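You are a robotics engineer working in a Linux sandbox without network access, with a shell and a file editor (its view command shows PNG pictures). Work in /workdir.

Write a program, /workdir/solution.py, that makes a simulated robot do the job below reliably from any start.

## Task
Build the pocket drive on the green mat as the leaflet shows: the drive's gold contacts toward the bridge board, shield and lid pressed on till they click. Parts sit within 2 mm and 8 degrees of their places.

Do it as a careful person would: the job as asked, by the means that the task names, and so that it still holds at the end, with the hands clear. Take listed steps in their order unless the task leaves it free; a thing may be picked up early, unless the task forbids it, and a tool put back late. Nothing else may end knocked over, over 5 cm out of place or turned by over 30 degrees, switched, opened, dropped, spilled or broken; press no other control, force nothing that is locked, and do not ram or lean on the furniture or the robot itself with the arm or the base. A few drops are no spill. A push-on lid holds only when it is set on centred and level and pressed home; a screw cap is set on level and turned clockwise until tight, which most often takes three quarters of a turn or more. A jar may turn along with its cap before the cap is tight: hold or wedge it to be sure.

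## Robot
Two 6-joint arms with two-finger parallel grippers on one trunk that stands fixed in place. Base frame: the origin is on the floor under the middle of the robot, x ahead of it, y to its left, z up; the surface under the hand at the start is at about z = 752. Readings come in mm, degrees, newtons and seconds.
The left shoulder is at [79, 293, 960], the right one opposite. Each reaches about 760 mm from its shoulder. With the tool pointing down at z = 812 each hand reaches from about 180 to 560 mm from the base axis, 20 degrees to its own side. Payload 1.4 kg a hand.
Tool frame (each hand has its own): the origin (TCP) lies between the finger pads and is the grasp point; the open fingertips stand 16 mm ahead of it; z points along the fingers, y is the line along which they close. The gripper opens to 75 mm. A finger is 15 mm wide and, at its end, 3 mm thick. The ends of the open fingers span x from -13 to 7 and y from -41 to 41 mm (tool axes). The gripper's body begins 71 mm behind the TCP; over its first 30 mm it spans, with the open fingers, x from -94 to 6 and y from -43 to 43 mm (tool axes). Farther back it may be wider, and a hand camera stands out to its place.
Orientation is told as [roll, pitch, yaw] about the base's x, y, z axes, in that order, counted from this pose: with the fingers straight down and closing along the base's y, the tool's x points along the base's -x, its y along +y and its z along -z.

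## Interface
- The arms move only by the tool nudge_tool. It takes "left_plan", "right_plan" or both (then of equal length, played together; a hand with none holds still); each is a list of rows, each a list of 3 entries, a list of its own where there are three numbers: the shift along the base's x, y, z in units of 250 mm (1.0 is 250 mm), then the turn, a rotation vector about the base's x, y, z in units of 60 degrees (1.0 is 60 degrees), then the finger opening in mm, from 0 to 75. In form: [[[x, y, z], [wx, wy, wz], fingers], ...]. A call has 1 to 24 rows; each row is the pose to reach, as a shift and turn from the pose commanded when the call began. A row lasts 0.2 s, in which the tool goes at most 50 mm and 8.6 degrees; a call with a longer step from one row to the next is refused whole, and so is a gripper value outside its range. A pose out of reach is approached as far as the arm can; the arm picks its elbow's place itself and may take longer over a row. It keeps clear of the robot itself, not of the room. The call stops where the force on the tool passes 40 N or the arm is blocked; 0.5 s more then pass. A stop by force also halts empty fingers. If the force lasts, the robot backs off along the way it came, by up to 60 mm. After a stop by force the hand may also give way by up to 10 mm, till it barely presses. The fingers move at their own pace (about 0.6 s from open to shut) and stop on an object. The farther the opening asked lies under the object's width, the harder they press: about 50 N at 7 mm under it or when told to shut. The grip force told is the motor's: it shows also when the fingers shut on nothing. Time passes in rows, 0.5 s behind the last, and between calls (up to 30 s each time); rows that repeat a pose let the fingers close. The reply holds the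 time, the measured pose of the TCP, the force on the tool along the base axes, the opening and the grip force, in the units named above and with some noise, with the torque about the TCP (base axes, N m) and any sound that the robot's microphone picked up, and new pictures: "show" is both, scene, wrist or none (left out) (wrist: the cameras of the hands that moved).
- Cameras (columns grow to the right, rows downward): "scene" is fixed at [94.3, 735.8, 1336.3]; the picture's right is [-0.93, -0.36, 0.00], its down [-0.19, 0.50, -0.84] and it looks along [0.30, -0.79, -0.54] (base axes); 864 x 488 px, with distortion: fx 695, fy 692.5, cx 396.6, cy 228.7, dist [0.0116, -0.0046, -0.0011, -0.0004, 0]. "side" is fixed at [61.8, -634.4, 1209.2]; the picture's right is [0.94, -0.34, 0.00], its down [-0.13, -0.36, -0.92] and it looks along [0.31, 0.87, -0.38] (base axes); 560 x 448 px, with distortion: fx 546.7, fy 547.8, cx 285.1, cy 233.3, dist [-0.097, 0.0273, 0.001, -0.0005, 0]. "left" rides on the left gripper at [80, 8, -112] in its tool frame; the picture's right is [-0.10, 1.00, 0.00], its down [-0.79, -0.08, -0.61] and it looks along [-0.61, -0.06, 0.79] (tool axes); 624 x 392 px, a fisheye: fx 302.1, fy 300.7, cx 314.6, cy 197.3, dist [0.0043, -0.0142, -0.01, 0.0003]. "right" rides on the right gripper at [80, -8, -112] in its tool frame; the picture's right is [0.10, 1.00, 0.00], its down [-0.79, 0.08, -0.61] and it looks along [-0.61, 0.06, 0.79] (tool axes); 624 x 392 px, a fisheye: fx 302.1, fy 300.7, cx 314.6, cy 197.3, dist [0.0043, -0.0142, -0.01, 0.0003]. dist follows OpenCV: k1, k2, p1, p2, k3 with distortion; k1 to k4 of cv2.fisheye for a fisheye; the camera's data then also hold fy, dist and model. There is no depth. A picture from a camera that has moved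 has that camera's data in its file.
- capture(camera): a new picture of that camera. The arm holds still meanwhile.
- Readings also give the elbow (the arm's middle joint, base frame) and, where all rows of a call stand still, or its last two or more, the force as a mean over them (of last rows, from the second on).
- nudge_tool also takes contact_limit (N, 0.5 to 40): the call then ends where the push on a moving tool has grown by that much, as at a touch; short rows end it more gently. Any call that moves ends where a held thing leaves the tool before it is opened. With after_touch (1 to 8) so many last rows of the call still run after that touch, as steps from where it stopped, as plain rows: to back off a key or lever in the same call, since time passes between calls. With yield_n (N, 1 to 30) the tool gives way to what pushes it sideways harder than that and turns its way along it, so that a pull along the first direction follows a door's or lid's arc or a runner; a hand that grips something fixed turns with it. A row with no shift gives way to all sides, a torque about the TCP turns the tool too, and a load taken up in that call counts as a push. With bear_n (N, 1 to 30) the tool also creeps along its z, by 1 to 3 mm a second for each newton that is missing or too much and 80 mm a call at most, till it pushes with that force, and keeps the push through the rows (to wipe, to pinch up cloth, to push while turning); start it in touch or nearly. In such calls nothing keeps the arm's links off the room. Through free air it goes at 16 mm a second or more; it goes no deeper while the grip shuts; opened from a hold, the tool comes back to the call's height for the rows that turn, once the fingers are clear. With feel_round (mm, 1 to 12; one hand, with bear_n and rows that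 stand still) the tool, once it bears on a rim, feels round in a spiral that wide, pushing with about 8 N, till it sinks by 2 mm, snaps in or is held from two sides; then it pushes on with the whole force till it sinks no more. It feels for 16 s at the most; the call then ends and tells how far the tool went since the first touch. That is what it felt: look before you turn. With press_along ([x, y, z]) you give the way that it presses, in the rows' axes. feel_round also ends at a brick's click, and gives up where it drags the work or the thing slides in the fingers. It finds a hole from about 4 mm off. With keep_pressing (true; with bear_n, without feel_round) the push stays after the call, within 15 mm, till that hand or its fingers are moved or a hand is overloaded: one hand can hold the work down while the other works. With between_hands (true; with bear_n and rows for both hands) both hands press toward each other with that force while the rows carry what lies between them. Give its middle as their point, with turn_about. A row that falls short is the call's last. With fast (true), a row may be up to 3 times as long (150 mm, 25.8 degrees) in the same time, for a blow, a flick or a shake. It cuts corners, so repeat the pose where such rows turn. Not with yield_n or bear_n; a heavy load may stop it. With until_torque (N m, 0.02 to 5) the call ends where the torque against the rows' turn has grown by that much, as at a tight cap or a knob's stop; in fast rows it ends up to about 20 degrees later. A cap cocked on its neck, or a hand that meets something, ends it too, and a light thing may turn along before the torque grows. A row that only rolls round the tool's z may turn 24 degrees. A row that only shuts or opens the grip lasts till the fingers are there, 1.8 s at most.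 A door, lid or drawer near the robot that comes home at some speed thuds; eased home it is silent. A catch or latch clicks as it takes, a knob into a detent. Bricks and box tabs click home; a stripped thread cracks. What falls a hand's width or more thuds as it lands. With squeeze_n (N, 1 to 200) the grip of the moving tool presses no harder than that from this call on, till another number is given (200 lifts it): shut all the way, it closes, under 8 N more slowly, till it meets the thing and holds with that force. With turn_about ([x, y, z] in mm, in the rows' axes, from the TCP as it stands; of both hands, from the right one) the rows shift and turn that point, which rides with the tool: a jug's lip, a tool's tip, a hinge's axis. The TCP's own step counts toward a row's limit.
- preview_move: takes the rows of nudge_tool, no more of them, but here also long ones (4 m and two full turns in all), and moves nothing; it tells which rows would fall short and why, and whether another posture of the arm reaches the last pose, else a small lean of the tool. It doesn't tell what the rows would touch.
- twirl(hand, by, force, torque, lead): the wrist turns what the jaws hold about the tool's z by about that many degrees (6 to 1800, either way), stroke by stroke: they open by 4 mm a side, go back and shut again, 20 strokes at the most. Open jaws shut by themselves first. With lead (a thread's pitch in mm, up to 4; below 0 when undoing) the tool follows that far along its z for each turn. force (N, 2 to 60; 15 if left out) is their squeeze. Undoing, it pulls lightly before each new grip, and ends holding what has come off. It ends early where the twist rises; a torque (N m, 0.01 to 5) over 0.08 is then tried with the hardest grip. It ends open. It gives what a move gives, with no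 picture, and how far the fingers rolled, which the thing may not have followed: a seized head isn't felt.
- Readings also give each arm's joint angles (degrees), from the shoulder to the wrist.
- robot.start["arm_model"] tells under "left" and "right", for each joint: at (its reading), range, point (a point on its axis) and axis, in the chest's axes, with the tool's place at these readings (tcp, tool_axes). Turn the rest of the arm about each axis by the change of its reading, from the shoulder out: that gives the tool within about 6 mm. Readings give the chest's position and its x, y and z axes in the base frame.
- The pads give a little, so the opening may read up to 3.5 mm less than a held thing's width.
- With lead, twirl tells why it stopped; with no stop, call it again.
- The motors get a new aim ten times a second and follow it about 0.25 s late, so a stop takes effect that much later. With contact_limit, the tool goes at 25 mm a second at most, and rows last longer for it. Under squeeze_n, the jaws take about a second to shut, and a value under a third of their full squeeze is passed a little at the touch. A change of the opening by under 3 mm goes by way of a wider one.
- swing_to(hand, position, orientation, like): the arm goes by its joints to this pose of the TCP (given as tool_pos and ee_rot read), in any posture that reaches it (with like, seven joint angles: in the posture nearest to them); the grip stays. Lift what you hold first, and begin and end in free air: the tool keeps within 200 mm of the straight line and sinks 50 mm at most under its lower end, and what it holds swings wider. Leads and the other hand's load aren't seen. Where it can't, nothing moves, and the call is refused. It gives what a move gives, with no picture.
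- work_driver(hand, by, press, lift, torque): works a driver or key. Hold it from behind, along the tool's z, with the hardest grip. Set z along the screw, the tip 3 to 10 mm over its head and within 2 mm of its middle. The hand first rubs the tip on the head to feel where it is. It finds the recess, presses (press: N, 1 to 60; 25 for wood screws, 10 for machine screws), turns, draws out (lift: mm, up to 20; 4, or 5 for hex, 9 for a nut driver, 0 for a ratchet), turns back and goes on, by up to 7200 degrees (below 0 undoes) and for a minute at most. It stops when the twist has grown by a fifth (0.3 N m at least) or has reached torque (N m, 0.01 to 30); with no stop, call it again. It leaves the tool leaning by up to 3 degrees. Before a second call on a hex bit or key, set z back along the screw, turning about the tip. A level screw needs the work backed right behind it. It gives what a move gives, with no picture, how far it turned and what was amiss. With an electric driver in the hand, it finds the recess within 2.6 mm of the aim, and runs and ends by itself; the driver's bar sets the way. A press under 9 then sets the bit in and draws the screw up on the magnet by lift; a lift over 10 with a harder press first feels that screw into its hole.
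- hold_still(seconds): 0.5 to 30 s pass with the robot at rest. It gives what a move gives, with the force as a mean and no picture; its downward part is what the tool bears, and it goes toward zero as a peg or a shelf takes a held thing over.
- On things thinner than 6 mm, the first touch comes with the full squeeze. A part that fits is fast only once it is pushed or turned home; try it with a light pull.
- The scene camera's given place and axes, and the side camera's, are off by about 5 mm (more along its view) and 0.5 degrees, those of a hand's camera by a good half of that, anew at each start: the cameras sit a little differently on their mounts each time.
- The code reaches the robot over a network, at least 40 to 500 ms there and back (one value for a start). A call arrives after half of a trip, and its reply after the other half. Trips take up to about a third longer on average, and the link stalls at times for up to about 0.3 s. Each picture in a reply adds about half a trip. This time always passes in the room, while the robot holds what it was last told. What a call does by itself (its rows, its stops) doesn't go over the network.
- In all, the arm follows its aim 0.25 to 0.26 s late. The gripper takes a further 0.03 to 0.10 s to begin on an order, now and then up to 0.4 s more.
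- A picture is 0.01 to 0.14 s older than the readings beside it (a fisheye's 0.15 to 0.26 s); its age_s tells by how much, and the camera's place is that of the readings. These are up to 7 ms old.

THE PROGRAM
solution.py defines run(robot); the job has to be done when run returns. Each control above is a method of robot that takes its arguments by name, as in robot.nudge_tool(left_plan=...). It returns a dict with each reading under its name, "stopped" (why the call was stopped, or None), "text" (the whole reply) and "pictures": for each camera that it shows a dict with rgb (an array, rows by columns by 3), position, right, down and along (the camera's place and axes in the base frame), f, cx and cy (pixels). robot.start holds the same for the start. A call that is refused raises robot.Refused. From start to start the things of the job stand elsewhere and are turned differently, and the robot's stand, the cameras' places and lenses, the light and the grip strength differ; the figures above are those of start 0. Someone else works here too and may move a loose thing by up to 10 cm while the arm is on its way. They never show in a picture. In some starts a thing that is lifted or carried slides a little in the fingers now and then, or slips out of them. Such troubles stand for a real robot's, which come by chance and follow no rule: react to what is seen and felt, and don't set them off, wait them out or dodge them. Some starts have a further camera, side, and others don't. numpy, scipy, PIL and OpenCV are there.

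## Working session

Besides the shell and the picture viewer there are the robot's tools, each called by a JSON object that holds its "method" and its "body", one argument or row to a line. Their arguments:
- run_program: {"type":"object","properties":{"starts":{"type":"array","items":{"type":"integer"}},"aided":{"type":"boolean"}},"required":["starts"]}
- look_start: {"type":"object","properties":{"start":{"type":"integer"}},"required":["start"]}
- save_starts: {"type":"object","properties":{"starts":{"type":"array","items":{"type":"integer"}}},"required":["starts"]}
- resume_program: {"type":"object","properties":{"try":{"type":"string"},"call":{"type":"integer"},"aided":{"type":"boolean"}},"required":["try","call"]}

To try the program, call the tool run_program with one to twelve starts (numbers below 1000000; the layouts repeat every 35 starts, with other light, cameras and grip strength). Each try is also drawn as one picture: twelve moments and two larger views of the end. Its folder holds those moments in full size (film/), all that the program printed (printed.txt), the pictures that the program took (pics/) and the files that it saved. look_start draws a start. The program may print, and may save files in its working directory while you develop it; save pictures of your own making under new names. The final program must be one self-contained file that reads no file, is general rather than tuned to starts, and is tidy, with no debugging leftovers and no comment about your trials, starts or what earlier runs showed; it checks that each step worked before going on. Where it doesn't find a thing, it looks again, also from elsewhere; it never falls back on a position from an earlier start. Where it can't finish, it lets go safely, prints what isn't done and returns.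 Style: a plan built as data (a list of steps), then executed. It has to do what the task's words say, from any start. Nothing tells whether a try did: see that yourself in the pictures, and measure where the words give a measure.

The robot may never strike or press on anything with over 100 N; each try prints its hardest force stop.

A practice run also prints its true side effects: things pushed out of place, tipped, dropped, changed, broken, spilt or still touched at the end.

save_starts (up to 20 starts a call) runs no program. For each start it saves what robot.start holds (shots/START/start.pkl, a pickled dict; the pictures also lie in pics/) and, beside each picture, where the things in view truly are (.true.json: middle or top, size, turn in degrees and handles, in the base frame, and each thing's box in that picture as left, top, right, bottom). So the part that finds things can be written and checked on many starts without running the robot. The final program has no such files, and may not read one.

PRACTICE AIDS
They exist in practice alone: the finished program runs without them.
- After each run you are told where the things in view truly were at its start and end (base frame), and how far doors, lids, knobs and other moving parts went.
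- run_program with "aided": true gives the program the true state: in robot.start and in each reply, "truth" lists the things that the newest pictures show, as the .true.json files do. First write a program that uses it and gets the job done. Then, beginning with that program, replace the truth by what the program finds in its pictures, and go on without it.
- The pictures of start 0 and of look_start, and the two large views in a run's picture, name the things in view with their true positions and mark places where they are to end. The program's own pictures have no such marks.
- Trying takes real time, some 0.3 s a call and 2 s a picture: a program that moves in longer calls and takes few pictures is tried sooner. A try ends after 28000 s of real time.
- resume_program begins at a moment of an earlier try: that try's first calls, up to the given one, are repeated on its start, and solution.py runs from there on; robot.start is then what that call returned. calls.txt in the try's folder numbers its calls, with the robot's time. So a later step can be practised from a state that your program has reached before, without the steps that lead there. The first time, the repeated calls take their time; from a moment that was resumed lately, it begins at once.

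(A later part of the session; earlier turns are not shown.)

```bash
cd /workdir && cat src/e_world.py
```

```text
# ---------------------------------------------------------------- what is known of the table

class Thing:
    """A part. It lies loose (`place` tells where), is held (`in_hand`), or is fitted (`seat`, in the case's frame)."""

    def __init__(self, world, kind, score):
        self.world, self.kind, self.score = world, kind, score
        self.slot = slice(len(world.state), len(world.state) + 4)
        self.shape, self.holder, self.gripped, self.in_hand, self.seat = kind.shape, None, None, None, None
        self.measured, self.clicked = False, False

    @property
    def place(self):
        if self.seat is not None:
            return self.world.case.place @ self.seat
        if self.holder is not None:
            return self.holder.hand @ self.in_hand
        return flat(*self.world.state[self.slot])


@dataclass
class Sight:
    """A picture of a hand's camera, with the fingers masked."""
    view: View
    arm: Arm
    joints: np.ndarray
    gain: np.ndarray

    @property
    def camera(self):
        return self.arm.camera_at(self.joints, self.arm.errors)


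def tinted(fit, gain):
    """Whether the coloured faces of a fitted shape have their colours."""
    votes = {}
    for name, (colour, area) in fit.colours.items():
        tint = TINTS.get(name.split()[0])
        if tint and name.endswith("top"):
            votes.setdefault(tint, []).append((colour_maps(np.maximum(colour, 0), gain)[tint], area))
    return all(sum((share - 0.3) * area for share, area in faces) >= 0 for faces in votes.values())


def believable(fit, kind, gain, least_seen=0.45, clutter=0.0):
    return (fit is not None and fit.misfit < (0.48 if kind.big else 0.56) + clutter and fit.seen > least_seen
            and (kind is CASE or tinted(fit, gain)))


def board_end(view, shape, T):
    """The case's pose the right way round, judged by what is inside it; None if that does not show."""
    view, fittings = view.masked(~INSIDE.cover(view, T)), Shape(shape.blocks[2:])
    poses = [T, T @ flat(0, 0, 0, 180)]
    fits = [refine(view, fittings, T, spread(0.7, 0.7, 0.7, 0.3, 0.3, 0.5), reach=2, steps=3) for T in poses]
    misfits = [1.0 if fit is None else min(fit.misfit, 1.0) for fit in fits]
    trace("board end", misfits)
    return poses[np.argmin(misfits)] if min(misfits) < max(misfits) - 0.15 else None


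def fit_noise(fit, kind):
    """Covariance of a fitted pose, with the errors that sharpness and shading cause."""
    along = np.r_[inv(fit.T)[:3, 3], 0, 0, 0] * (0.0025 if kind.big else 0.03)
    return (2 * inv(fit.info + spread(30, 30, 30, 20, 20, 20)) + np.outer(along, along)
            + np.diag(np.square([0.1, 0.1, 0.1, 0.25, 0.25, 0.05])))


class World:
    """One Kalman filter over the errors of both arms and the places of the loose parts, and a map of the free mat."""

    def __init__(self, robot):
        self.robot = robot
        self.arms = [Arm(robot, "left"), Arm(robot, "right")]
        count = len(ERROR_SIGMAS)
        self.slots = {arm: slice(i * count, (i + 1) * count) for i, arm in enumerate(self.arms)}
        self.state = np.concatenate([arm.errors for arm in self.arms])
        self.cov = block_diag(*(arm.error_covariance() for arm in self.arms))
        self.loose, self.fitted, self.fixtures = [], [], []
        self.active, self.bounds = None, None
        self.levels = {BOARD: ON_REST, SHIELD: ON_REST, DRIVE: ON_REST}
        self.gains, self.last_joints = {}, {arm: arm.joints for arm in self.arms}
        self.tip_fits, self.close_looks = {arm: [] for arm in self.arms}, dict.fromkeys(self.arms, 0)
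        self.plot = Plot(100, 820, -460, 500, 4.0)
        self.green, self.weight = (np.zeros(self.plot.xy.shape[:2]) for _ in range(2))

    @property
    def case(self):
        return next((t for t in self.loose if t.kind is CASE and t.measured), None)

    # -------- the filter

    def add(self, kind, x, y, yaw, score, z=None):
        thing = Thing(self, kind, score)
        self.state = np.r_[self.state, x, y, self.levels.get(kind, TABLE) if z is None else z, yaw]
        self.cov = np.pad(self.cov, (0, 4))
        self.put(thing, flat(*self.state[thing.slot]), 30, 30)
        self.loose.append(thing)
        return thing

    def put(self, thing, place, sigma, sigma_yaw):
        """Forgets where a thing was and takes it to be about here."""
        self.state[thing.slot] = np.r_[place[:3, 3], yaw_of(place)]
        self.cov[thing.slot], self.cov[:, thing.slot] = 0, 0
        sigma_z = 0.1 if place[2, 3] < TABLE + 1 else 0.3
        self.cov[thing.slot, thing.slot] = np.diag(np.square([sigma, sigma, sigma_z, sigma_yaw]))

    def disturb(self, thing, sigma):
        self.cov[thing.slot, thing.slot] += np.diag([sigma, sigma, 0, sigma]) ** 2

    def _loosen(self, arm, factor):
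        play = np.r_[self.slots[arm]][PLAY]
        self.cov[play, play] += np.square(factor * ERROR_SIGMAS[PLAY])

    def _share_errors(self):
        for arm, slot in self.slots.items():
            arm.errors = self.state[slot].copy()

    def _expect(self, sight, thing, state):
        """The thing's pose in the camera's frame at this state, and its slope by the state."""
        arm, slot = sight.arm, self.slots[sight.arm]

        def seen(x):
            return inv(arm.camera_at(sight.joints, x[slot])) @ flat(*x[thing.slot])

        T, slope = seen(state), np.zeros((6, len(state)))
        for i in np.r_[slot, thing.slot]:
            nudged = state.copy()
            nudged[i] += 1e-3
            slope[:, i] = to_six(inv(T) @ seen(nudged)) / 1e-3
        return T, slope

    def _update(self, sight, thing, fit, limit=40.0):
        """Takes in a fitted pose, unless it is at odds with what is known."""
        state = self.state
        for _ in range(2):
            T, slope = self._expect(sight, thing, state)
            surprise = to_six(inv(T) @ fit.T) + slope @ (state - self.state)
            weight = inv(slope @ self.cov @ slope.T + fit_noise(fit, thing.kind))
            gain = self.cov @ slope.T @ weight
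            state = self.state + gain @ surprise
        trace("update", thing.kind.name, to_six(inv(self._expect(sight, thing, self.state)[0]) @ fit.T), surprise @ weight @ surprise, fit.misfit, fit.seen)
        if surprise @ weight @ surprise > limit:
            return False
        self.state, self.cov = state, self.cov - gain @ slope @ self.cov
        self._share_errors()
        thing.measured, thing.score = True, 2.0
        self.close_looks[sight.arm] += thing.kind.big
        return True

    def height_doubt(self, arm):
        """Standard deviation of the height of the fingertips where they are now."""
        slot, steps = self.slots[arm], np.eye(len(arm.errors)) * 1e-3
        slope = np.array([(arm.camera_at(arm.joints, arm.errors + step) @ arm.tips - arm.hand)[2, 3] for step in steps])
        return math.sqrt(slope @ self.cov[slot, slot] @ slope) / 1e-3

    # -------- pictures

    def see(self, arm):
        """Takes in the picture of the arm's last reply."""
        view = View(arm.reply["pictures"][arm.name])
        keep = np.ones(len(self.state))
        keep[self.slots[arm]][PLAY] = math.exp(-0.4 - np.abs(arm.joints - self.last_joints[arm]).mean() / 10)
        self.last_joints[arm] = arm.joints
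        self.state, self.cov = self.state * keep, self.cov * np.outer(keep, keep)
        self.cov[self.slots[arm], self.slots[arm]] += np.diag((1 - keep[self.slots[arm]] ** 2) * ERROR_SIGMAS ** 2)
        self._share_errors()
        gain = mat_gain(view.rgb)
        if gain is not None or arm not in self.gains:
            self.gains[arm] = np.ones(3, np.float32) if gain is None else gain
        if len(self.tip_fits[arm]) < 5 and arm.held is None and arm.width > 50:
            self._find_tips(arm, view)
        fingers = Shape(finger_blocks(arm.width, body=True)).cover(view, arm.tips, 2)
        fingers[275:] = True
        sight = Sight(view.masked(fingers), arm, arm.joints, self.gains[arm])
        if self.close_looks[arm] >= 2 and arm.held is None:
            self.map_mat(sight.view, sight.camera, sight.gain, 10.0)
        return sight

    def _find_tips(self, arm, view):
        """Measures where the fingertips are in the camera's frame."""
        lower = np.zeros((view.height, view.width), bool)
        lower[232:] = True
        fit = refine(view.masked(lower), Shape(finger_blocks(arm.width)), inv(arm.mount),
                     spread(4, 4, 4, 0.2, 0.1, 0.2), reach=16)
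        if fit is not None and fit.misfit < 0.5:
            self.tip_fits[arm].append(to_six(arm.mount @ fit.T))
            arm.tips = inv(arm.mount) @ from_six(np.median(self.tip_fits[arm], 0))
            trace("tips", arm.name, self.tip_fits[arm][-1], fit.misfit)

    def map_mat(self, view, camera, gain, trust):
        maps, shown = self.plot.paint(view, camera, TABLE, gain, 58 if trust > 1 else 72)
        self.weight = np.where(shown, np.minimum(self.weight, 3) + trust, self.weight)
        self.green += shown * (maps["green"] - self.green) * trust / np.maximum(self.weight, trust)
        self.bounds = None

    def mat_bounds(self):
        """Least and greatest x and y of the green mat."""
        if self.bounds is not None:
            return self.bounds
        green = cv2.morphologyEx((self.green > 0.45).astype(np.uint8), cv2.MORPH_OPEN, np.ones((5, 5), np.uint8))
        count, labels, stats, _ = cv2.connectedComponentsWithStats(green)
        large = [i for i in range(1, count) if stats[i, cv2.CC_STAT_AREA] * self.plot.step ** 2 > 7000]
        if not large:
            raise Trouble("the green mat is not in view")
        points = self.plot.xy[np.isin(labels, large)]
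        self.bounds = points.min(0), points.max(0)
        return self.bounds

    def footprint(self, place, half, margin=0.0):
        local = (self.plot.xy - place[:2, 3]) @ place[:2, :2]
        return (np.abs(local) < np.add(half[:2], margin)).all(-1)

    def free_room(self, mover):
        """For each cell of the map, how far the bare mat reaches round it once this thing is lifted."""
        free = cv2.medianBlur((self.green > 0.5).astype(np.uint8), 3) > 0
        if mover.place[2, 3] < TABLE + 5:
            free |= self.footprint(mover.place, mover.kind.half, 12)
        for place, half in self.fixtures + [(t.place, t.kind.half) for t in self.loose if t is not mover and t.measured]:
            free &= ~self.footprint(place, half, 2)
        return cv2.distanceTransform(np.pad(free, 1).astype(np.uint8), cv2.DIST_L2, 5)[1:-1, 1:-1] * self.plot.step

    def candidates(self, view, camera, gain, kind, near=None, radius=400.0):
        """(score, x, y, yaw) of what looks like this kind of part on the mat, and a test for what the picture shows."""
        low, high = self.mat_bounds()
        low, high = low - 14, high + 14
        if near is not None:
            low, high = np.maximum(low, near - radius), np.minimum(high, near + radius)
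        if (high - low).min() < 20:
            return []
        plot = Plot(low[0], high[0], low[1], high[1], 3.0 if kind.big else 2.0)
        maps, _ = plot.paint(view, camera, self.levels.get(kind, TABLE) + kind.face, gain, 72)
        found = [c for c in plot.search(maps, kind, 6 if kind is BUMPER else 3) if c[0] > 0.42]
        return [c for c in found if not self.taken(c[1:3], kind)]

    def taken(self, xy, kind):
        """Whether a known part of another kind lies at a spot."""
        return any((np.abs(carry(inv(t.place), (*xy, TABLE))[:2]) < np.add(t.kind.half[:2], 4)).all()
                   for t in self.loose if t.measured and t.kind is not kind and t.holder is None)

    def glance(self, view, camera, gain, kinds):
        """Notes what a far picture seems to show, to be checked from close by."""
        for kind in kinds:
            for score, x, y, yaw in self.candidates(view, camera, gain, kind):
                same = [t for t in self.loose if t.kind is kind
                        and norm(t.place[:2, 3] - (x, y)) < 18 + 0.4 * kind.radius]
                if not same:
                    self.add(kind, x, y, yaw, score)
                elif not same[0].measured:
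                    same[0].score = min(1.9, max(same[0].score, score) + 0.1)

    @staticmethod
    def _without_held(sight):
        held = sight.arm.held
        return sight.view.masked(held.shape.cover(sight.view, sight.arm.tips @ held.in_hand, 3)) if held else sight.view

    def in_view(self, sight, thing):
        """The share of a thing that the picture should show."""
        local = carry(inv(sight.camera) @ thing.place, thing.kind.shape.points)
        pixels = sight.view.project(local)
        pixels = pixels[sight.view.inside(pixels, 6) & (local[:, 2] > 0)].astype(int)
        return (~self._without_held(sight).hidden[pixels[:, 1], pixels[:, 0]]).sum() / len(local)

    def measure(self, sight, thing, least_seen=0.45):
        """Fits a thing about where it is expected, and takes the result in."""
        T, slope = self._expect(sight, thing, self.state)
        doubt = 2 * slope @ self.cov @ slope.T + np.diag([1.0, 1.0, 1.0, 0.5, 0.5, 1.0])
        reach = 2 * sight.view.focal[0] * math.sqrt(np.trace(doubt[:3, :3])) / norm(T[:3, 3])
        fit = refine(self._without_held(sight), thing.shape, T, inv(doubt), reach=min(max(reach, 4), 16))
        trace_fit(sight, thing.shape, fit, T, 'measure ' + thing.kind.name)
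        if believable(fit, thing.kind, sight.gain, least_seen):
            for _ in range(2):
                if self._update(sight, thing, fit):
                    return fit
                self.disturb(thing, 2.0)
                self._loosen(sight.arm, 3.0)
        trace("not measured", thing.kind.name, fit and (fit.misfit, fit.seen, tinted(fit, sight.gain)))
        return None

    def identify(self, sight, thing, x, y, yaw):
        """The best fit of a kind of part at a spot, of all the ways in which it may be turned."""
        view, eye, kind = self._without_held(sight), inv(sight.camera), thing.kind
        yaws = {CASE: (0, 180), BUMPER: range(0, 360, 30), SHIELD: (0, 30, 60)}.get(kind, (0,))
        lean = 0.7 if self.close_looks[sight.arm] >= 2 else 3.0
        prior = spread(8, 8, 3 * lean, lean, lean, 20)
        guesses = [eye @ flat(x, y, self.levels.get(kind, TABLE), yaw + turn) for turn in yaws]
        if kind is LID:
            guesses.append(guesses[0] @ ROUND_STRIPE)
        fits = [refine(view, thing.shape, T, prior, reach=16 if kind.big else 4, fine=False, steps=8 if kind.big else 3)
                for T in guesses]
        rough = sorted(((f, T) for f, T in zip(fits, guesses) if f is not None), key=lambda pair: pair[0].misfit)
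        fits = [refine(view, thing.shape, T, prior, start=f.T) for f, T in rough[:4]]
        fits = [f for f in fits if believable(f, kind, sight.gain)]
        trace("identify", kind.name, x, y, [(round(f.misfit, 2), int(f.explained / 1000), round(yaw_of(sight.camera @ f.T))) for f in fits])
        fit = min(fits, key=lambda f: -f.explained if kind is LID else f.misfit, default=None)
        if kind is CASE and fit is not None:
            T = board_end(view, thing.shape, fit.T)
            return None if T is None else refine(view, thing.shape, T, prior)
        return fit

    def hunt(self, sight, thing, radius=140.0):
        """Searches a picture for a thing that is not just where it was expected; the nearest of its kind will do."""
        near = thing.place[:2, 3]
        found = self.candidates(self._without_held(sight), sight.camera, sight.gain, thing.kind, near, radius)
        twins = [t for t in self.loose if t is not thing and t.kind is thing.kind and t.measured]
        for _, x, y, yaw in sorted(found, key=lambda c: norm(near - c[1:3]) - 60 * c[0]):
            if any(norm(t.place[:2, 3] - (x, y)) < 12 for t in twins):
                continue
            fit = self.identify(sight, thing, x, y, yaw)
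            if fit is None:
                continue
            trace_fit(sight, thing.shape, fit, fit.T, 'hunt ' + thing.kind.name)
            before, place = thing.place, sight.camera @ fit.T
            self.put(thing, flat(*place[:2, 3], self.levels.get(thing.kind, TABLE), yaw_of(place)), 30, 30)
            if self._update(sight, thing, fit):
                self.loose = [t for t in self.loose if t is thing or t.kind is not thing.kind
                              or (t.kind is BUMPER and norm(t.place[:2, 3] - place[:2, 3]) > 11)]
                return fit
            self.put(thing, before, 30, 30)
        return None

    def spot(self, sight, thing, least_seen=0.45):
        return (thing.measured and self.measure(sight, thing, least_seen)) or self.hunt(sight, thing)

    # -------- parts in the hand and in the case

    def take(self, arm, thing, in_hand):
        thing.gripped = in_hand
        if thing.place[2, 3] < TABLE + 5:
            self.green[self.footprint(thing.place, thing.kind.half, 10)] = 1.0
        arm.held, thing.holder, thing.in_hand = thing, arm, in_hand

    def release(self, arm):
        thing = arm.held
        place = thing.place
        arm.held, thing.holder, self.levels[thing.kind] = None, None, TABLE
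        self.put(thing, flat(*place[:2, 3], TABLE, yaw_of(place)), 3, 4)

    def measure_held(self, sight):
        """Fits the part in the fingers. A small part keeps its height and lean there, which one picture cannot tell."""
        arm, thing = sight.arm, sight.arm.held
        prior = spread(3, 0.5, 1.0, 1.0, 3, 1.5) if thing.kind.big else spread(3, 0.3, 0.005, 0.005, 0.005, 0.7)
        axes = np.kron(np.eye(2), flat(0, 0, 0, yaw_of(thing.gripped))[:3, :3])
        fit = refine(sight.view, thing.shape, arm.tips @ thing.gripped, axes.T @ prior @ axes, start=arm.tips @ thing.in_hand,
                     reach=8 if thing.kind.big else 4)
        trace_fit(sight, thing.shape, fit, arm.tips @ thing.gripped, 'held ' + thing.kind.name)
        return inv(arm.tips) @ fit.T if believable(fit, thing.kind, sight.gain, 0.15, 0.08) else None

    def measure_fitted(self, sight, kind, seat):
        """Where in the case a part sits that should be in this seat."""
        eye = inv(sight.camera) @ self.case.place
        fit = refine(sight.view, kind.shape, eye @ seat, spread(2, 2, 0.02, 0.3, 0.3, 5), reach=4)
        trace_fit(sight, kind.shape, fit, eye @ seat, 'fitted ' + kind.name)
        return inv(eye) @ fit.T if believable(fit, kind, sight.gain, clutter=0.2) else None

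    def fit_in(self, thing, seat):
        if thing in self.loose:
            self.loose.remove(thing)
            self.fitted.append(thing)
        thing.seat = flat(*seat[:3, 3], yaw_of(seat))
        self.case.shape = Shape(CASE.shape.blocks + [b.at(t.seat) for t in self.fitted for b in t.kind.shape.blocks])
```

```bash
cd /workdir && cat src/f_plan.py
```

```text
# ---------------------------------------------------------------- choosing arms, grips and places

PITCHES = (0, 8, -8, 16, -16, 24, -24, 32, 38)
ROLLS = {DRIVE: (0, 5, -5, 9, -9, 13, -13), LID: (0, 4, -4, 6.5, -6.5)}
PICK_GAP, RELEASE_GAP = 12.0, 5.5
DETOUR = 6.0
# Corners of the gripper's body and of the camera, in the hand's frame.
BULK = np.array([(x, y, 87.0) for x in (-6, 94) for y in (-43, 43)] + [(-100, y, 108.0) for y in (-28, 28)])


@functools.lru_cache(None)
def finger_points(opening):
    """Points on the lower part of both fingers, in the hand's frame."""
    points = []
    for z in (0, 1, 3, 5, 8, 12, 18, 25):
        back, thickness = np.interp(z, (0, 1, 25), (4.8, 6.7, 26.9)), np.interp(z, (0, 1, 25), (2.3, 2.7, 7.5))
        for share in np.linspace(0, 1, 6):
            outer = thickness + share * (min(thickness, 3) - thickness)
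            points += [(share * (back + 5.5) - 5.5, s * (opening / 2 + y), z) for s in (1, -1) for y in (0, outer)]
    return np.array(points)


def hits(points, boxes, margin):
    """For each set of points, whether one lies in or under a box, given as (pose of its foot, half size and height)."""
    touched = np.zeros(points.shape[:-2], bool)
    for T, half in boxes:
        local = carry(inv(T), points)
        touched |= ((np.abs(local[..., :2]) < np.add(half[:2], margin)).all(-1) & (local[..., 2] < half[2] + margin)).any(-1)
    return touched


def block_box(block):
    low, high = block.outline.min(0), block.outline.max(0)
    return flat(*(low + high) / 2, 0), (*(high - low) / 2, block.z1)


class Grips:
    """All ways to hold a kind of part. Those that lean or are off centre cost more; they serve to reach farther.

    `picks` are the hand poses for taking the part up; they differ from `poses` where the hand rolls sideways for that.
    """

    def __init__(self, kind):
        ways = []
        for T, width in kind.grips:
            slides = (0, 14, -14, 28, -28) + (40, -40) * (kind is not DRIVE) if width > 50 else (0,)
            for pitch, slide, roll in itertools.product(PITCHES, slides, ROLLS.get(kind, (0,))):
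                lean = pose((slide, 0, 5.5 * abs(math.sin(math.radians(pitch)))), (0, -pitch, 0))
                sink = max(0.0, T[2, 3] + width / 2 * abs(math.sin(math.radians(roll))) - kind.half[2] + 3.2)
                cost = (pitch / 9) ** 2 + (slide / 16) ** 2 + T[2, 3] / 10 + 2.5 * abs(roll) + 12 * (width < 5)
                ways.append((T @ lean, T @ pose((0, 0, -sink * bool(roll)), (roll, 0, 0)) @ lean, width, cost,
                             abs(pitch) <= 8 and abs(slide) <= 14 and not roll))
        self.poses, self.picks, self.widths, self.costs, self.exact = map(np.array, zip(*ways))
        self.on_pick = np.array([carry(T, np.vstack([finger_points(min(75.0, width + PICK_GAP)), BULK]))
                                 for T, width in zip(self.picks, self.widths)])

    def fingers(self, gap):
        return np.array([carry(T, finger_points(width + gap)) for T, width in zip(self.poses, self.widths)])


@dataclass
class Move:
    """One arm takes a part by a grip to a goal: a spot on the mat or, if `seat` is given, a seat in the case."""
    cost: float
    arm: Arm
    thing: Thing
    pick: np.ndarray
    grip: np.ndarray
    width: float
    goal: np.ndarray
    seat: np.ndarray = None
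    final: bool = True


class Planner:
    def __init__(self, world):
        self.world = world
        self.grips = {kind: Grips(kind) for kind in COUNTS}

    def strain(self, arm, hands, fine=False):
        """Cost of true hand poses: 0 well within reach, infinite out of it or too near the leaflet's stand."""
        room = arm.room(hands) - 7.0 * fine
        bulk = hands[..., :3, :3] @ BULK.T + hands[..., :3, 3:]
        clear = (bulk[..., 0, :] - 0.4 * (bulk[..., 2, :] - TABLE) < self.world.mat_bounds()[1][0] + 30).all(-1)
        return np.where((room > 3) & clear, np.square(np.maximum(0, 14 - room) / 7), np.inf)

    def pick_costs(self, arm, thing):
        """Cost of each grip on a thing where it lies."""
        grips, place = self.grips[thing.kind], thing.place
        boxes = [(t.place, t.kind.half) for t in self.world.loose if t is not thing and t.measured]
        fingers = carry(place, grips.on_pick)
        crowding = 2.0 * hits(fingers, boxes, 5.0) + 30.0 * hits(fingers, boxes + self.world.fixtures, 0.5)
        crowding[fingers[..., 2].min(1) < TABLE] = np.inf
        return grips.costs + crowding + self.strain(arm, place @ grips.picks)

    def seat_costs(self, kind, seat):
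        """Cost of each grip at a seat: the fingers have to find room, and the camera has to see the case."""
        grips = self.grips[kind]
        earlier = list(SEATS)[:list(SEATS).index(kind)]
        blocks = CASE.shape.blocks + [b.at(T) for k in earlier for T in SEATS[k][:COUNTS[k]] for b in k.shape.blocks]
        boxes = [block_box(block) for block in blocks]
        fingers = carry(seat, np.concatenate([grips.fingers(0), grips.fingers(RELEASE_GAP)], 1))
        hidden = np.maximum(0, inv(seat @ grips.poses)[:, 0, 3]) / 12
        return np.where(grips.exact & ~hits(fingers, boxes, 0.5), hidden + 1.5 * hits(fingers, boxes, 1.5), np.inf)

    def carry_costs(self, arm, kind, costs, goals, fine=False):
        """Cost of each goal with each grip; only the cheapest grips are worked out."""
        chosen = [i for i in np.argsort(costs)[:16] if np.isfinite(costs[i])]
        total = np.full((len(goals), len(costs)), np.inf)
        for i in chosen:
            total[:, i] = costs[i] + self.strain(arm, goals @ self.grips[kind].poses[i], fine)
        return total

    def best_move(self, thing, goals, extra=0.0, grip_costs=0.0, fine=False):
        """The cheapest move of a thing to one of these goals, each with its extra cost."""
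        grips, moves = self.grips[thing.kind], []
        for arm in self.world.arms:
            costs = self.carry_costs(arm, thing.kind, self.pick_costs(arm, thing) + grip_costs, goals, fine)
            costs += np.reshape(extra, (-1, 1)) + 0.3 * (arm is not self.world.active)
            goal, grip = np.unravel_index(costs.argmin(), costs.shape)
            moves.append(Move(costs[goal, grip], arm, thing, grips.picks[grip], grips.poses[grip], grips.widths[grip],
                              goals[goal]))
        return min(moves, key=lambda move: move.cost)

    def free_spots(self, thing):
        """Poses on the mat where a thing would lie with room for the fingers round it, and how cramped they are."""
        world, kind = self.world, thing.kind
        room, (low, high) = world.free_room(thing), world.mat_bounds()
        spots = np.array([flat(x, y, TABLE, yaw) for x in np.arange(low[0] + 30, high[0] - 30, 18)
                          for y in np.arange(low[1] + 30, high[1] - 30, 18) for yaw in range(0, 360, 30)])
        outline = np.array([(x * kind.half[0], y * kind.half[1], 0, 1) for x in np.linspace(-1, 1, 7) for y in (-1, 0, 1)])
        cells = np.round(((spots @ outline.T)[:, :2] - world.plot.corner[:, None]) / world.plot.step).astype(int)
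        least = room[np.clip(cells[:, 0], 0, room.shape[0] - 1), np.clip(cells[:, 1], 0, room.shape[1] - 1)].min(1)
        return spots[least >= 16], np.square(np.maximum(0, 34 - least[least >= 16]) / 12)

    def onward_costs(self, kind, spots, goals, grip_costs):
        """For each spot, the least cost of taking a part from there to one of the goals."""
        best = np.full(len(spots), np.inf)
        for arm in self.world.arms:
            at_goal = np.min([self.grips[kind].costs + costs + self.strain(arm, goal @ self.grips[kind].poses, kind is not CASE)
                              for goal, costs in zip(goals, grip_costs)], 0)
            best = np.minimum(best, self.carry_costs(arm, kind, at_goal, spots).min(1))
        return best

    def by_way_of_mat(self, thing, goals, grip_costs):
        """The move to a free spot from which the goals are best reached; failing that, to a handier spot."""
        spots, cramped = self.free_spots(thing)
        if not len(spots):
            raise Trouble(f"no room on the mat for the {thing.kind.name}")
        handy = [self.strain(arm, spots @ self.grips[thing.kind].poses[0]) for arm in self.world.arms]
        onward = np.minimum(self.onward_costs(thing.kind, spots, goals, grip_costs), 30 + np.minimum(handy, 10).sum(0))
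        move = self.best_move(thing, spots, cramped + onward + norm(spots[:, :2, 3] - thing.place[:2, 3], axis=1) / 300)
        move.cost, move.final = move.cost + DETOUR, False
        return move

    def toward_seat(self, things, seats):
        """The next move that gets one of these things into one of these seats."""
        kind = things[0].kind
        goals, grip_costs = [self.world.case.place @ seat for seat in seats], [self.seat_costs(kind, s) for s in seats]
        moves = []
        for thing in things:
            for seat, goal, costs in zip(seats, goals, grip_costs):
                moves.append(self.best_move(thing, goal[None], grip_costs=costs, fine=True))
                moves[-1].seat = seat
        if min(move.cost for move in moves) > DETOUR:
            moves += [self.by_way_of_mat(thing, goals, grip_costs) for thing in things]
        move = min(moves, key=lambda move: move.cost)
        if not np.isfinite(move.cost):
            raise Trouble(f"the {kind.name} is out of reach")
        return move

    def site_costs(self, sites, todo):
        """For each pose of the case, about what the work that is left would cost. `todo` holds (kind, seats) pairs."""
        total = np.zeros(len(sites))
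        for kind, seats in todo:
            things = [t for t in self.world.loose if t.kind is kind and t.measured]
            best = np.full(len(sites), np.inf)
            for seat in seats:
                at_seat = self.seat_costs(kind, seat)
                for arm in self.world.arms:
                    direct = np.min([self.pick_costs(arm, t) for t in things] + [self.grips[kind].costs + DETOUR], 0)
                    best = np.minimum(best, self.carry_costs(arm, kind, direct + at_seat, sites @ seat, True).min(1))
            total += best
        return total

    def toward_site(self, todo):
        """The next move of the case toward a good place to build, or None if it may stay."""
        case = self.world.case
        spots, cramped = self.free_spots(case)
        costs = self.site_costs(np.concatenate([case.place[None], spots]), todo)
        stay, costs = costs[0], costs[1:] + cramped
        if stay <= costs.min(initial=np.inf) + 2 * DETOUR and np.isfinite(stay):
            return None
        if not np.isfinite(costs).any():
            raise Trouble("there is no free place within reach for the case")
        move = self.best_move(case, spots, costs)
        if move.cost > costs.min() + 40:
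            best = np.argsort(costs)[:12]
            move = self.by_way_of_mat(case, spots[best], costs[best] - costs.min())
        if not np.isfinite(move.cost):
            raise Trouble("the case is out of reach")
        return None if stay <= move.cost + DETOUR / 2 and np.isfinite(stay) else move

    def viewpoint(self, arm, point, distance, unlike=None):
        """(cost, hand pose) from which the arm's camera sees a point well, if possible turned away from a yaw."""
        eye, hands, costs = inv(arm.tips)[:3, 3], [], []
        for pitch in (0, 12, 24, -12):
            for slant in (16, 25):
                ray = np.array([math.sin(math.radians(slant)), 0, -math.cos(math.radians(slant))])
                for yaw in range(0, 360, 15):
                    turn = turn_about(2, yaw) @ turn_about(1, -pitch)
                    hands.append(pose(point - turn @ (eye + distance * ray), turn))
                    hands[-1][2, 3] = max(hands[-1][2, 3], CARRY_HEIGHT + 4)
                    alike = 0 if unlike is None else max(0, 70 - abs(wrap(yaw - unlike))) / 15
                    costs.append((pitch / 12) ** 2 + slant / 30 + alike)
        hands = np.array(hands)
        joints = arm.joints_for(hands)
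        costs = costs + self.strain(arm, hands) + np.abs(joints - arm.joints).mean(1) / 40 + np.abs(joints[:, 5]) / 150
        return costs.min() + 1.0 * (arm is not self.world.active), hands[costs.argmin()]
```

```bash
cd /workdir && cat src/g_job.py; cat dev/x2.py; cat build.sh dev/lib.py dev/tr.sh dev/show.py dev/tt.py
```

```text
# ---------------------------------------------------------------- handling

SQUEEZE = 30.0
OVERSHOOT = 2.5
CLEAR = 17.0
HOVER = 22.0
HIGH = 110.0
TOUCH_SPOT = (-11.0, 0.0, FLOOR)


class Builder:
    def __init__(self, robot):
        self.robot, self.world = robot, World(robot)
        self.planner = Planner(self.world)
        self.parked = set()

    # -------- moving and looking

    def park(self, arm):
        if arm in self.parked:
            return
        if arm.hand[2, 3] < TABLE + HIGH:
            arm.rise(12.0)
        goal = flat(300, 380 * arm.side, TABLE + 197)
        inward = arm.base[:2] - arm.aim[:2, 3]
        inward *= max(0.0, 1 - 400 / norm(inward))
        lifted = moved(arm.aim, (*inward, max(0.0, TABLE + HIGH - arm.aim[2, 3])))
        arm.play(arm.line(arm.aim, lifted) + arm.arc(lifted, goal))
        self.parked.add(arm)

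    def visit(self, arm, hand, opening=None, clearance=0.0):
        """Brings a hand to a true pose, with the other one out of the way, and looks from there."""
        self.park(self.world.arms[arm.side > 0])
        if arm in self.parked:
            clearance = max(clearance, 60.0)
        self.parked.discard(arm)
        self.world.active = arm
        arm.travel(hand, opening, clearance)
        return self.world.see(arm)

    def look_at(self, point, distance=190.0, arms=None, turned=False):
        options = []
        for arm in arms or self.world.arms:
            margin = 50.0 * (self.world.close_looks[arm] < 2)
            unlike = yaw_of(arm.hand) if turned else None
            options.append((*self.planner.viewpoint(arm, np.array(point), distance + margin, unlike), arm))
        cost, hand, arm = min(options, key=lambda option: option[0])
        if not np.isfinite(cost):
            return None
        try:
            return self.visit(arm, hand, None if arm.held else 75.0, 25.0 * (self.world.close_looks[arm] < 2))
        except Trouble:
            if arm.reply["stopped"]:
                raise
            return None

    def take_in(self, sight, wanted=None):
        """Checks all that should show well in a picture, and notes what else it seems to show."""
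        world = self.world
        for thing in sorted(world.loose, key=lambda t: (not t.measured, not t.kind.big, -t.score)):
            if thing not in world.loose or not (thing.kind.big or world.close_looks[sight.arm]):
                continue
            near = norm(thing.place[:3, 3] - sight.camera[:3, 3]) < (320 if thing.kind.big else 250)
            if thing is not wanted and not (near and world.in_view(sight, thing) > 0.9):
                continue
            if thing.measured:
                if (thing.kind.big or thing is wanted) and not world.spot(sight, thing):
                    thing.measured, thing.score = False, 1.0
            elif self.missing(thing.kind) and not world.taken(thing.place[:2, 3], thing.kind):
                if not world.hunt(sight, thing, 50.0 + 90.0 * (thing is wanted)):
                    thing.score -= 0.5 + 1.0 * (thing is wanted)
        world.loose = [t for t in world.loose if t.measured or (
            t.score > 0.3 and self.missing(t.kind) and not world.taken(t.place[:2, 3], t.kind))]
        world.glance(sight.view, sight.camera, sight.gain, [kind for kind in COUNTS if self.missing(kind)])
        lead = next((t for kind in (BOARD, DRIVE) for t in self.known(kind) if t.place[2, 3] > ON_REST - 3), None)
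        if lead is not None:
            frame = lead.place @ inv(ON_TRAY[lead.kind])
            for kind in (kind for kind in ON_TRAY if self.missing(kind) and not world.fixtures):
                world.add(kind, *(frame @ ON_TRAY[kind])[:2, 3], yaw_of(frame), 1.95)
            world.fixtures = [(frame @ TRAY[0], TRAY[1])]

    def known(self, kind):
        return [t for t in self.world.loose if t.kind is kind and t.measured]

    def missing(self, kind):
        return max(0, COUNTS[kind] - len(self.known(kind)) - sum(t.kind is kind for t in self.world.fitted))

    def sweep_points(self):
        low, high = self.world.mat_bounds()
        shares = [(0.3, 0.8), (0.72, 0.8), (0.72, 0.5), (0.3, 0.5), (0.3, 0.2), (0.72, 0.2)]
        return [(*(low + share * (high - low)), TABLE) for share in np.array(shares)]

    def find(self, kind, count):
        """Looks, first where something like it was seen and then all over the mat, till so many are measured."""
        sweep = [(point, distance) for distance in (270.0, 210.0) for point in self.sweep_points()]
        for _ in range(30):
            if len(self.known(kind)) >= count:
                return self.known(kind)
            hint = max((t for t in self.world.loose if t.kind is kind and not t.measured), key=lambda t: t.score, default=None)
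            if hint is not None:
                sight = self.look_at(hint.place[:3, 3])
                if sight is None:
                    self.world.loose.remove(hint)
            elif sweep:
                sight = self.look_at(*sweep.pop(0), turned=True)
            else:
                break
            if sight is not None:
                self.take_in(sight, hint)
                self.calibrate(sight.arm)
        raise Trouble(f"no {kind.name} was found")

    def calibrate(self, arm):
        """Looks at large parts from several sides till the arm's errors are known."""
        world = self.world
        for attempt in range(8):
            if world.close_looks[arm] >= 4:
                return
            large = sorted((t for t in world.loose if t.kind.big),
                           key=lambda t: norm(t.place[:3, 3] - arm.base) - 100 * t.score)
            if large:
                thing = large[attempt // 2 % len(large)]
                view = self.look_at(thing.place[:3, 3], arms=[arm], turned=attempt > 0)
            else:
                thing, view = None, self.look_at(self.sweep_points()[attempt % 6], 270.0, arms=[arm])
            if view is not None:
                self.take_in(view, thing)
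        if world.close_looks[arm] < 2:
            raise Trouble(f"the {arm.name} arm could not take its bearings")

    # -------- taking up and putting down

    def pick(self, move):
        """Takes a part up. Tells False, with nothing in the hand, if it is not where the move was planned for."""
        world, arm, thing = self.world, move.arm, move.thing
        if world.close_looks[arm] < 4:
            self.calibrate(arm)
            return False
        planned, opening = thing.place, min(75.0, move.width + PICK_GAP)
        above = planned @ move.pick @ flat(0, 0, HOVER)
        sight = self.visit(arm, above, 75.0)
        if not world.spot(sight, thing, 0.3):
            thing.measured, thing.score = False, 1.0
            return False
        distance, angle = norm(thing.place[:3, 3] - planned[:3, 3]), abs(wrap(yaw_of(inv(planned) @ thing.place)))
        trace("pick", thing.kind.name, to_six(thing.place), "moved", distance, angle, "doubt", world.height_doubt(arm))
        trace_truth(thing.kind.name.split()[-1])
        if distance > 8 or angle > 10:
            return False
        arm.set_fingers(opening)
        arm.settle(thing.place @ move.pick, thing.kind.half[2] + 4.0)
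        off = to_six(inv(move.pick) @ inv(thing.place) @ arm.hand)
        arm.set_fingers(0.0, squeeze_n=SQUEEZE)
        trace("gripped", off, arm.width)
        if not -4.0 < arm.width - move.width < 2.0:
            arm.set_fingers(opening)
            arm.rise(HOVER)
            world.disturb(thing, 5.0)
            raise Trouble(f"the fingers did not close on the {thing.kind.name} as they should")
        world.take(arm, thing, inv(move.pick @ from_six(off * (1, 0, 1, 0, 1, 0))))
        arm.rise(14.0, look=True)
        self.check_held(world.see(arm))
        return True

    def check_held(self, sight):
        thing = sight.arm.held
        in_hand = self.world.measure_held(sight)
        if in_hand is None:
            raise Trouble(f"the {thing.kind.name} does not sit in the fingers as it should")
        thing.in_hand = in_hand

    def let_go(self, arm, width):
        arm.set_fingers(min(75.0, width + RELEASE_GAP))
        self.world.release(arm)
        arm.rise(max(0.0, arm.pressing()) + 16.0)

    def set_down(self, move):
        arm, thing = move.arm, move.thing
        hand = move.goal @ move.grip
        self.check_held(self.visit(arm, moved(hand, (0, 0, HOVER))))
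        lowest = min(carry(hand @ thing.in_hand, thing.kind.shape.points)[:, 2].min(), hand[2, 3])
        arm.drop_to(moved(hand, (0, 0, TABLE - lowest - 2.0)), 16.0, look=False)
        self.let_go(arm, move.width + 4.0)

    # -------- fitting

    def locate_case(self, sight):
        world = self.world
        world.disturb(world.case, 0.3)
        if not world.spot(sight, world.case, 0.12):
            raise Trouble("the case is not where it was")

    def observe(self, sight, seat):
        """How far the held part is from a pose in the case."""
        thing = sight.arm.held
        if thing.kind.big:
            self.check_held(sight)
        if thing.kind is LID:
            self.world.measure(sight, self.world.case, 0.12)
        else:
            self.locate_case(sight)
        return to_six(inv(seat) @ inv(self.world.case.place) @ thing.place)

    def lower(self, arm, where, height):
        """Brings the held part down to this height over a pose in the case; below 0, it comes to rest on something."""
        goal = moved(where, (0, 0, height))
        arm.drop_to(self.world.case.place @ goal @ inv(arm.held.in_hand), max(8.0, CLEAR - goal[2, 3]))
        arm.learn_lag(touching=height < ENTRY[arm.held.kind])

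    def touch_down(self, arm, seat):
        """Rests a small part on the floor of the case, to learn how high it sits in the fingers."""
        thing, spot = arm.held, pose(TOUCH_SPOT, seat[:3, :3])
        self.lower(arm, spot, -3.5)
        for _ in range(3):
            if arm.pressing() > 2.2:
                break
            arm.shift(2.0, look=True)
        sight = self.world.see(arm)
        off = self.observe(sight, spot)
        trace("touch", off, "pressing", arm.pressing())
        thing.in_hand = thing.gripped = thing.gripped @ flat(0, 0, -off[2])
        self.check_held(sight)

    def insert(self, move):
        world, arm, thing, seat, kind = self.world, move.arm, move.thing, move.seat, move.thing.kind
        entry = ENTRY[kind]
        first = moved(seat, (0, 0, entry + 6.0)) if kind.big else pose(np.add(TOUCH_SPOT, (0, 0, 16.0)), seat[:3, :3])
        if kind is LID:
            first = first @ move.grip @ flat(22, 0, 0) @ inv(move.grip)
        sight = self.visit(arm, world.case.place @ first @ inv(thing.in_hand))
        self.check_held(sight)
        self.locate_case(sight)
        if not kind.big:
            self.touch_down(arm, seat)
        target = moved(seat, 0.2 * np.sign(seat[:3, 3]) * (1, 1, 0)) if kind is BUMPER else seat
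        if kind is LID:
            self.lower(arm, first, 0.0)
            self.locate_case(world.see(arm))
        self.lower(arm, target, entry + 3.5)
        trace("hover", self.observe(world.see(arm), seat))
        arm.snapped = False
        for attempt in range(12):
            height = max(-OVERSHOOT, entry - 4.5)
            self.lower(arm, target, height)
            off = self.observe(world.see(arm), seat)
            trace("landed", kind.name, attempt, off, "pressing", arm.pressing())
            trace_truth(kind.name.split()[-1], "lower")
            while kind is not BUMPER and 0.7 < off[2] < entry - 0.7 and arm.pressing() < 4.0:
                arm.shift(min(5.0, off[2] + 1.5), look=True)
                off = self.observe(world.see(arm), seat)
                trace("deeper", off, "pressing", arm.pressing())
                trace_truth(kind.name.split()[-1], "lower")
            if off[2] < 1.0 and np.abs(off[:2]).max() < 1.5:
                break
        else:
            raise Trouble(f"the {kind.name} does not go into its place")
        self.let_go(arm, move.width)
        world.fit_in(thing, seat)
        self.inspect(arm, thing)
        if kind in (SHIELD, LID):
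            self.press(arm, thing)
            self.inspect(arm, thing)

    def inspect(self, arm, thing):
        world, seat = self.world, thing.seat
        arm.must_play([moved(arm.aim, (0, 0, 4.0))] * 3, 75.0, look=True)
        sight = world.see(arm)
        self.locate_case(sight)
        found = world.measure_fitted(sight, thing.kind, seat)
        trace_truth(thing.kind.name.split()[-1], "lower")
        if found is not None:
            trace("result", thing.kind.name, to_six(inv(seat) @ found))
            world.fit_in(thing, found)

    def press(self, arm, thing):
        """Presses on a fitted part with the shut fingers till it snaps."""
        top = thing.place @ flat(0, 0, thing.kind.half[2])
        arm.set_fingers(1.0)
        arm.drop_to(flat(*top[:2, 3], top[2, 3] - 4.0, yaw_of(arm.hand)), 14.0, look=False)
        while not arm.snapped and arm.force[2] < 28.0 and arm.pressing() < 22.0:
            arm.shift(3.0)
        arm.rise(max(0.0, arm.pressing()) + 14.0)
        if not arm.snapped:
            raise Trouble(f"the {thing.kind.name} did not click")

    # -------- the steps of the plan

    def survey(self):
        world, pictures = self.world, self.robot.start["pictures"]
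        views = [View(pictures[name]) for name in ("scene", "side") if name in pictures]
        views = [(view, view.told, mat_gain(view.rgb)) for view in views]
        views += [(sight.view, sight.camera, sight.gain) for sight in map(world.see, world.arms)]
        views = [(view, camera, gain) for view, camera, gain in views if gain is not None]
        for view in views:
            world.map_mat(*view, 1.0)
        for view in views:
            world.glance(*view, COUNTS)
        for kind, count in COUNTS.items():
            self.find(kind, count)
        for t in world.loose:
            trace("found", t.kind.name, t.measured, world.state[t.slot])

    def place_case(self):
        todo = [(kind, [seat]) for kind in SEATS for seat in SEATS[kind] if kind is not SHIELD] + [(SHIELD, SEATS[SHIELD])]
        for _ in range(8):
            self.find(CASE, 1)
            move = self.planner.toward_site(todo)
            if move is None:
                return
            trace("move", move.arm.name, "case", to_six(move.pick), to_six(move.goal), move.cost)
            if self.pick(move):
                self.set_down(move)
                self.take_in(self.look_at(move.goal[:3, 3]), move.thing)
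                if move.final:
                    return
        raise Trouble("the case could not be brought within reach")

    def fit(self, kind, count=1):
        for _ in range(10):
            taken = [t.seat for t in self.world.fitted if t.kind is kind]
            if len(taken) >= count:
                return
            self.find(CASE, 1)
            seats = [seat for seat in SEATS[kind] if all(apart(seat, other)[0] > 5 for other in taken)]
            move = self.planner.toward_seat(self.find(kind, 1), seats)
            trace("move", move.arm.name, kind.name, to_six(move.pick), to_six(move.goal), move.cost, move.seat is not None)
            if not self.pick(move):
                continue
            if move.seat is None:
                self.set_down(move)
            else:
                self.insert(move)
        raise Trouble(f"the {kind.name} could not be brought to the case")

    def finish(self):
        for arm in self.world.arms:
            self.park(arm)

    def recover(self):
        """After a trouble: frees the hands and lifts them clear."""
        for arm in self.world.arms:
            if arm.held is not None and arm.width < 1.5:
                thing = arm.held
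                self.world.release(arm)
                thing.measured, thing.score = False, 1.9
                trace_truth(thing.kind.name.split()[-1])
            if arm.held is not None:
                raise Trouble("held")


PLAN = [("find the parts", Builder.survey),
        ("put the case within reach", Builder.place_case),
        ("bridge board onto its pins", Builder.fit, BOARD),
        ("shield over the chip", Builder.fit, SHIELD),
        *[(f"bumper {count} into its pocket", Builder.fit, BUMPER, count) for count in (1, 2, 3, 4)],
        ("drive between the bumpers", Builder.fit, DRIVE),
        ("lid on", Builder.fit, LID),
        ("hands clear", Builder.finish)]


def run(robot):
    builder = Builder(robot)
    for name, action, *arguments in PLAN:
        trace("=====", name)
        for attempt in range(3):
            try:
                if attempt:
                    builder.recover()
                action(builder, *arguments)
                break
            except Trouble as trouble:
                trace("TROUBLE", trouble)
                print(f"{name}: {trouble}"[:100])
        else:
            return


def run(robot):
    b = Builder(robot); world = b.world
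    pictures = robot.start["pictures"]
    global COUNTS
    COUNTS[BUMPER] = 1
    b.survey()
    cam = View(pictures["scene"]).told
    left = world.arms[0]
    for kind in (LID, SHIELD, BOARD):
        thing = b.known(kind)[0]
        grips = b.planner.grips[kind]
        for _ in range(3):
            costs = b.planner.pick_costs(left, thing); i = costs.argmin()
            move = Move(0, left, thing, grips.picks[i], grips.poses[i], grips.widths[i], thing.place)
            if b.pick(move):
                break
        low = left.aim
        left.rise(60.0)
        left.play(left.arc(left.aim, flat(330, 330, 1000, 0)))
        back = left.reply["left_tool_pos"], left.reply["left_ee_rot"]
        point = cam[:3, 3] + 330 * cam[:3, 2]
        shots = 0
        for lean in ((0, 0, 0), (35, 0, 0), (-35, 0, 0), (0, 35, 0), (0, -35, 0)):
            for spin in (0, 90, 180, 270):
                R = cam[:3, :3] @ rot(lean) @ rot((0, 0, spin))
                try:
                    robot.swing_to(hand="left", position=point.tolist(), orientation=Rotation.from_matrix(R).as_euler("xyz", degrees=True).tolist())
                except robot.Refused as e:
                    trace("refused", lean, spin, str(e)[:80])
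                    continue
                robot.hold_still(seconds=0.6)
                r = robot.capture(camera="scene")
                trace("shot", kind.name, lean, spin)
                break
        r = robot.swing_to(hand="left", position=back[0], orientation=back[1])
        left.note(r); left.aim = left.read
        spots, cramped = b.planner.free_spots(thing)
        c = b.planner.strain(left, spots @ move.grip) + cramped
        move.goal = spots[c.argmin()]
        b.set_down(move)
#!/bin/sh
cd /workdir && cat src/[a-z]_*.py > solution.py && python -c "import ast;ast.parse(open('solution.py').read())" && wc -l solution.py
import sys,os,glob,pickle,json,time
os.environ.setdefault('OPENBLAS_NUM_THREADS','1')
for _f in sorted(glob.glob('/workdir/src/[a-z]_*.py')): exec(compile(open(_f).read(),_f,'exec'))
sys.path.insert(0,'/workdir/dev')
from crop import hcat,vcat
def loadpic(path):
    path=path[:-4] if path.endswith('.png') else path
    d=json.load(open(path+'.json')); d['rgb']=cv2.imread(path+'.png')[...,::-1]
    return View(d)
def overlay(view,items,s=5,pad=10,box=None,plain=False):
    px=np.vstack([view.project(carry(T,sh.points)) for sh,T in items])
    lo=np.maximum(px.min(0)-pad,0).astype(int); hi=np.minimum(px.max(0)+pad,(view.width,view.height)).astype(int)
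    if box is not None: lo,hi=np.array(box[:2]),np.array(box[2:])
    im=cv2.resize(view.rgb[lo[1]:hi[1],lo[0]:hi[0],::-1],None,fx=s,fy=s,interpolation=cv2.INTER_CUBIC)
    if plain: return im
    for sh,T in items:
        c,o=sh.draw(view,T,np.r_[lo,hi-lo],s); l=sh.label[o][c]
        e=np.zeros(l.shape,bool); e[:-1]|=l[1:]!=l[:-1]; e[:,:-1]|=l[:,1:]!=l[:,:-1]
        im[e]=(0,0,255)
    return im
def rectify(view,T,x0,x1,y0,y1,z,s):
    X,Y=np.meshgrid(np.arange(x0,x1,1/s)+.5/s,np.arange(y1,y0,-1/s)-.5/s)
    px=view.project(carry(T,np.dstack([X,Y,np.full_like(X,z)]))).astype(np.float32)
    return cv2.remap(view.rgb[...,::-1],px[...,0],px[...,1],cv2.INTER_CUBIC)
np.set_printoptions(suppress=True,precision=2,linewidth=170)
#!/bin/sh
# tr.sh RUN FROM TO : trace lines of these calls, shortened
awk -v a=${2:-0} -v b=${3:-9999} '$1>=a && $1<=b' /workdir/runs/$1/trace.txt | sed -E 's/ +/ /g; s/\[ /[/g; s/ \]/]/g; s/ q \[[^]]*\]//; s/(lower case half|blue corner |green bridge |brass chip |small bare |ribbed case )/ /' | grep -v -E "${V:-^$}" | cut -c1-${W:-170}
from lib import *
def fits(run):
    out=[]
    with open(f'/workdir/runs/{run}/fits.pkl','rb') as f:
        while True:
            try: out.append(pickle.load(f))
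            except EOFError: return out
def picture(run,call):
    fs=sorted(f for f in glob.glob(f'/workdir/runs/{run}/pics/*.png') if not os.path.basename(f).startswith('000'))
    fs.sort(key=lambda f:int(os.path.basename(f).split('_')[0]))
    calls=sorted({f['call'] for f in fits(run)}|{int(l.split()[0]) for l in open(f'/workdir/runs/{run}/trace.txt') if ' PIC' in l})
    if not os.environ.get('BACK'): calls=sorted({int(l.split()[0]) for l in open(f'/workdir/runs/{run}/trace.txt') if ' PIC' in l}); return loadpic(fs[calls.index(call)])
    return loadpic(fs[calls.index(call)-len(calls)])
def shape_of(f): return Shape([Block(*b) for b in f['blocks']])
if __name__=='__main__':
    run=sys.argv[1]; F=fits(run); ims=[]; s=int(os.environ.get('S',3)); box=eval(os.environ.get('BOX','(170,20,460,250)')); cols=int(os.environ.get('C',2))
    for a in sys.argv[2:]:
        plain=a.endswith('p'); c=int(a.rstrip('p')); fs=[f for f in F if f['call']==c]
        v=picture(run,c)
        items=[(shape_of(f),f['T']) for f in fs if f['T'] is not None]
        im=overlay(v,items or [(BUMPER.shape,flat(0,0,100))],s,box=box,plain=plain or not items); cv2.putText(im,a,(5,22),0,.8,(0,255,255),2); ims.append(im)
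    cv2.imwrite('/workdir/view/s1.png',vcat([hcat(ims[i:i+cols]) for i in range(0,len(ims),cols)]))
"""tt.py RUN from to word... : truth of things in the case frame at each call with a picture"""
from t31 import *
run=sys.argv[1]; a,b=map(int,sys.argv[2:4]); words=sys.argv[4:]
C=calls(run); last=None
for n,c in C.items():
    tr=c['reply'].get('truth') or []
    if not a<=n<=b or not tr: continue
    case=next((t for t in tr if t['name']=='lower case half'),None); out=[]
    for t in tr:
        if any(w in t['name'] for w in words) and t['name'].split()[0] not in('parts','donor','board','burnt'):
            p=np.array(t['centre'],float)
            if case and math.dist(p[:2],case['centre'][:2])<62: q=carry(inv(flat(*case['centre'],case['yaw'])),p); s=f"in {q[0]:.1f},{q[1]:.1f}"
            elif math.dist(p[:2],c['hand'][:2,3])<30: s=f"{p[0]:.0f},{p[1]:.0f}"
            else: continue
            out.append(f"{t['name'].split()[-1]} {s} t{t['tilt']} z{t['foot_top_z'][0]-752:.0f}-{t['foot_top_z'][1]-752:.0f}")
    s=' | '.join(out)
    if s!=last: print(n,s,'F',c['reply'][c['arm']+'_force'])
    last=s
```

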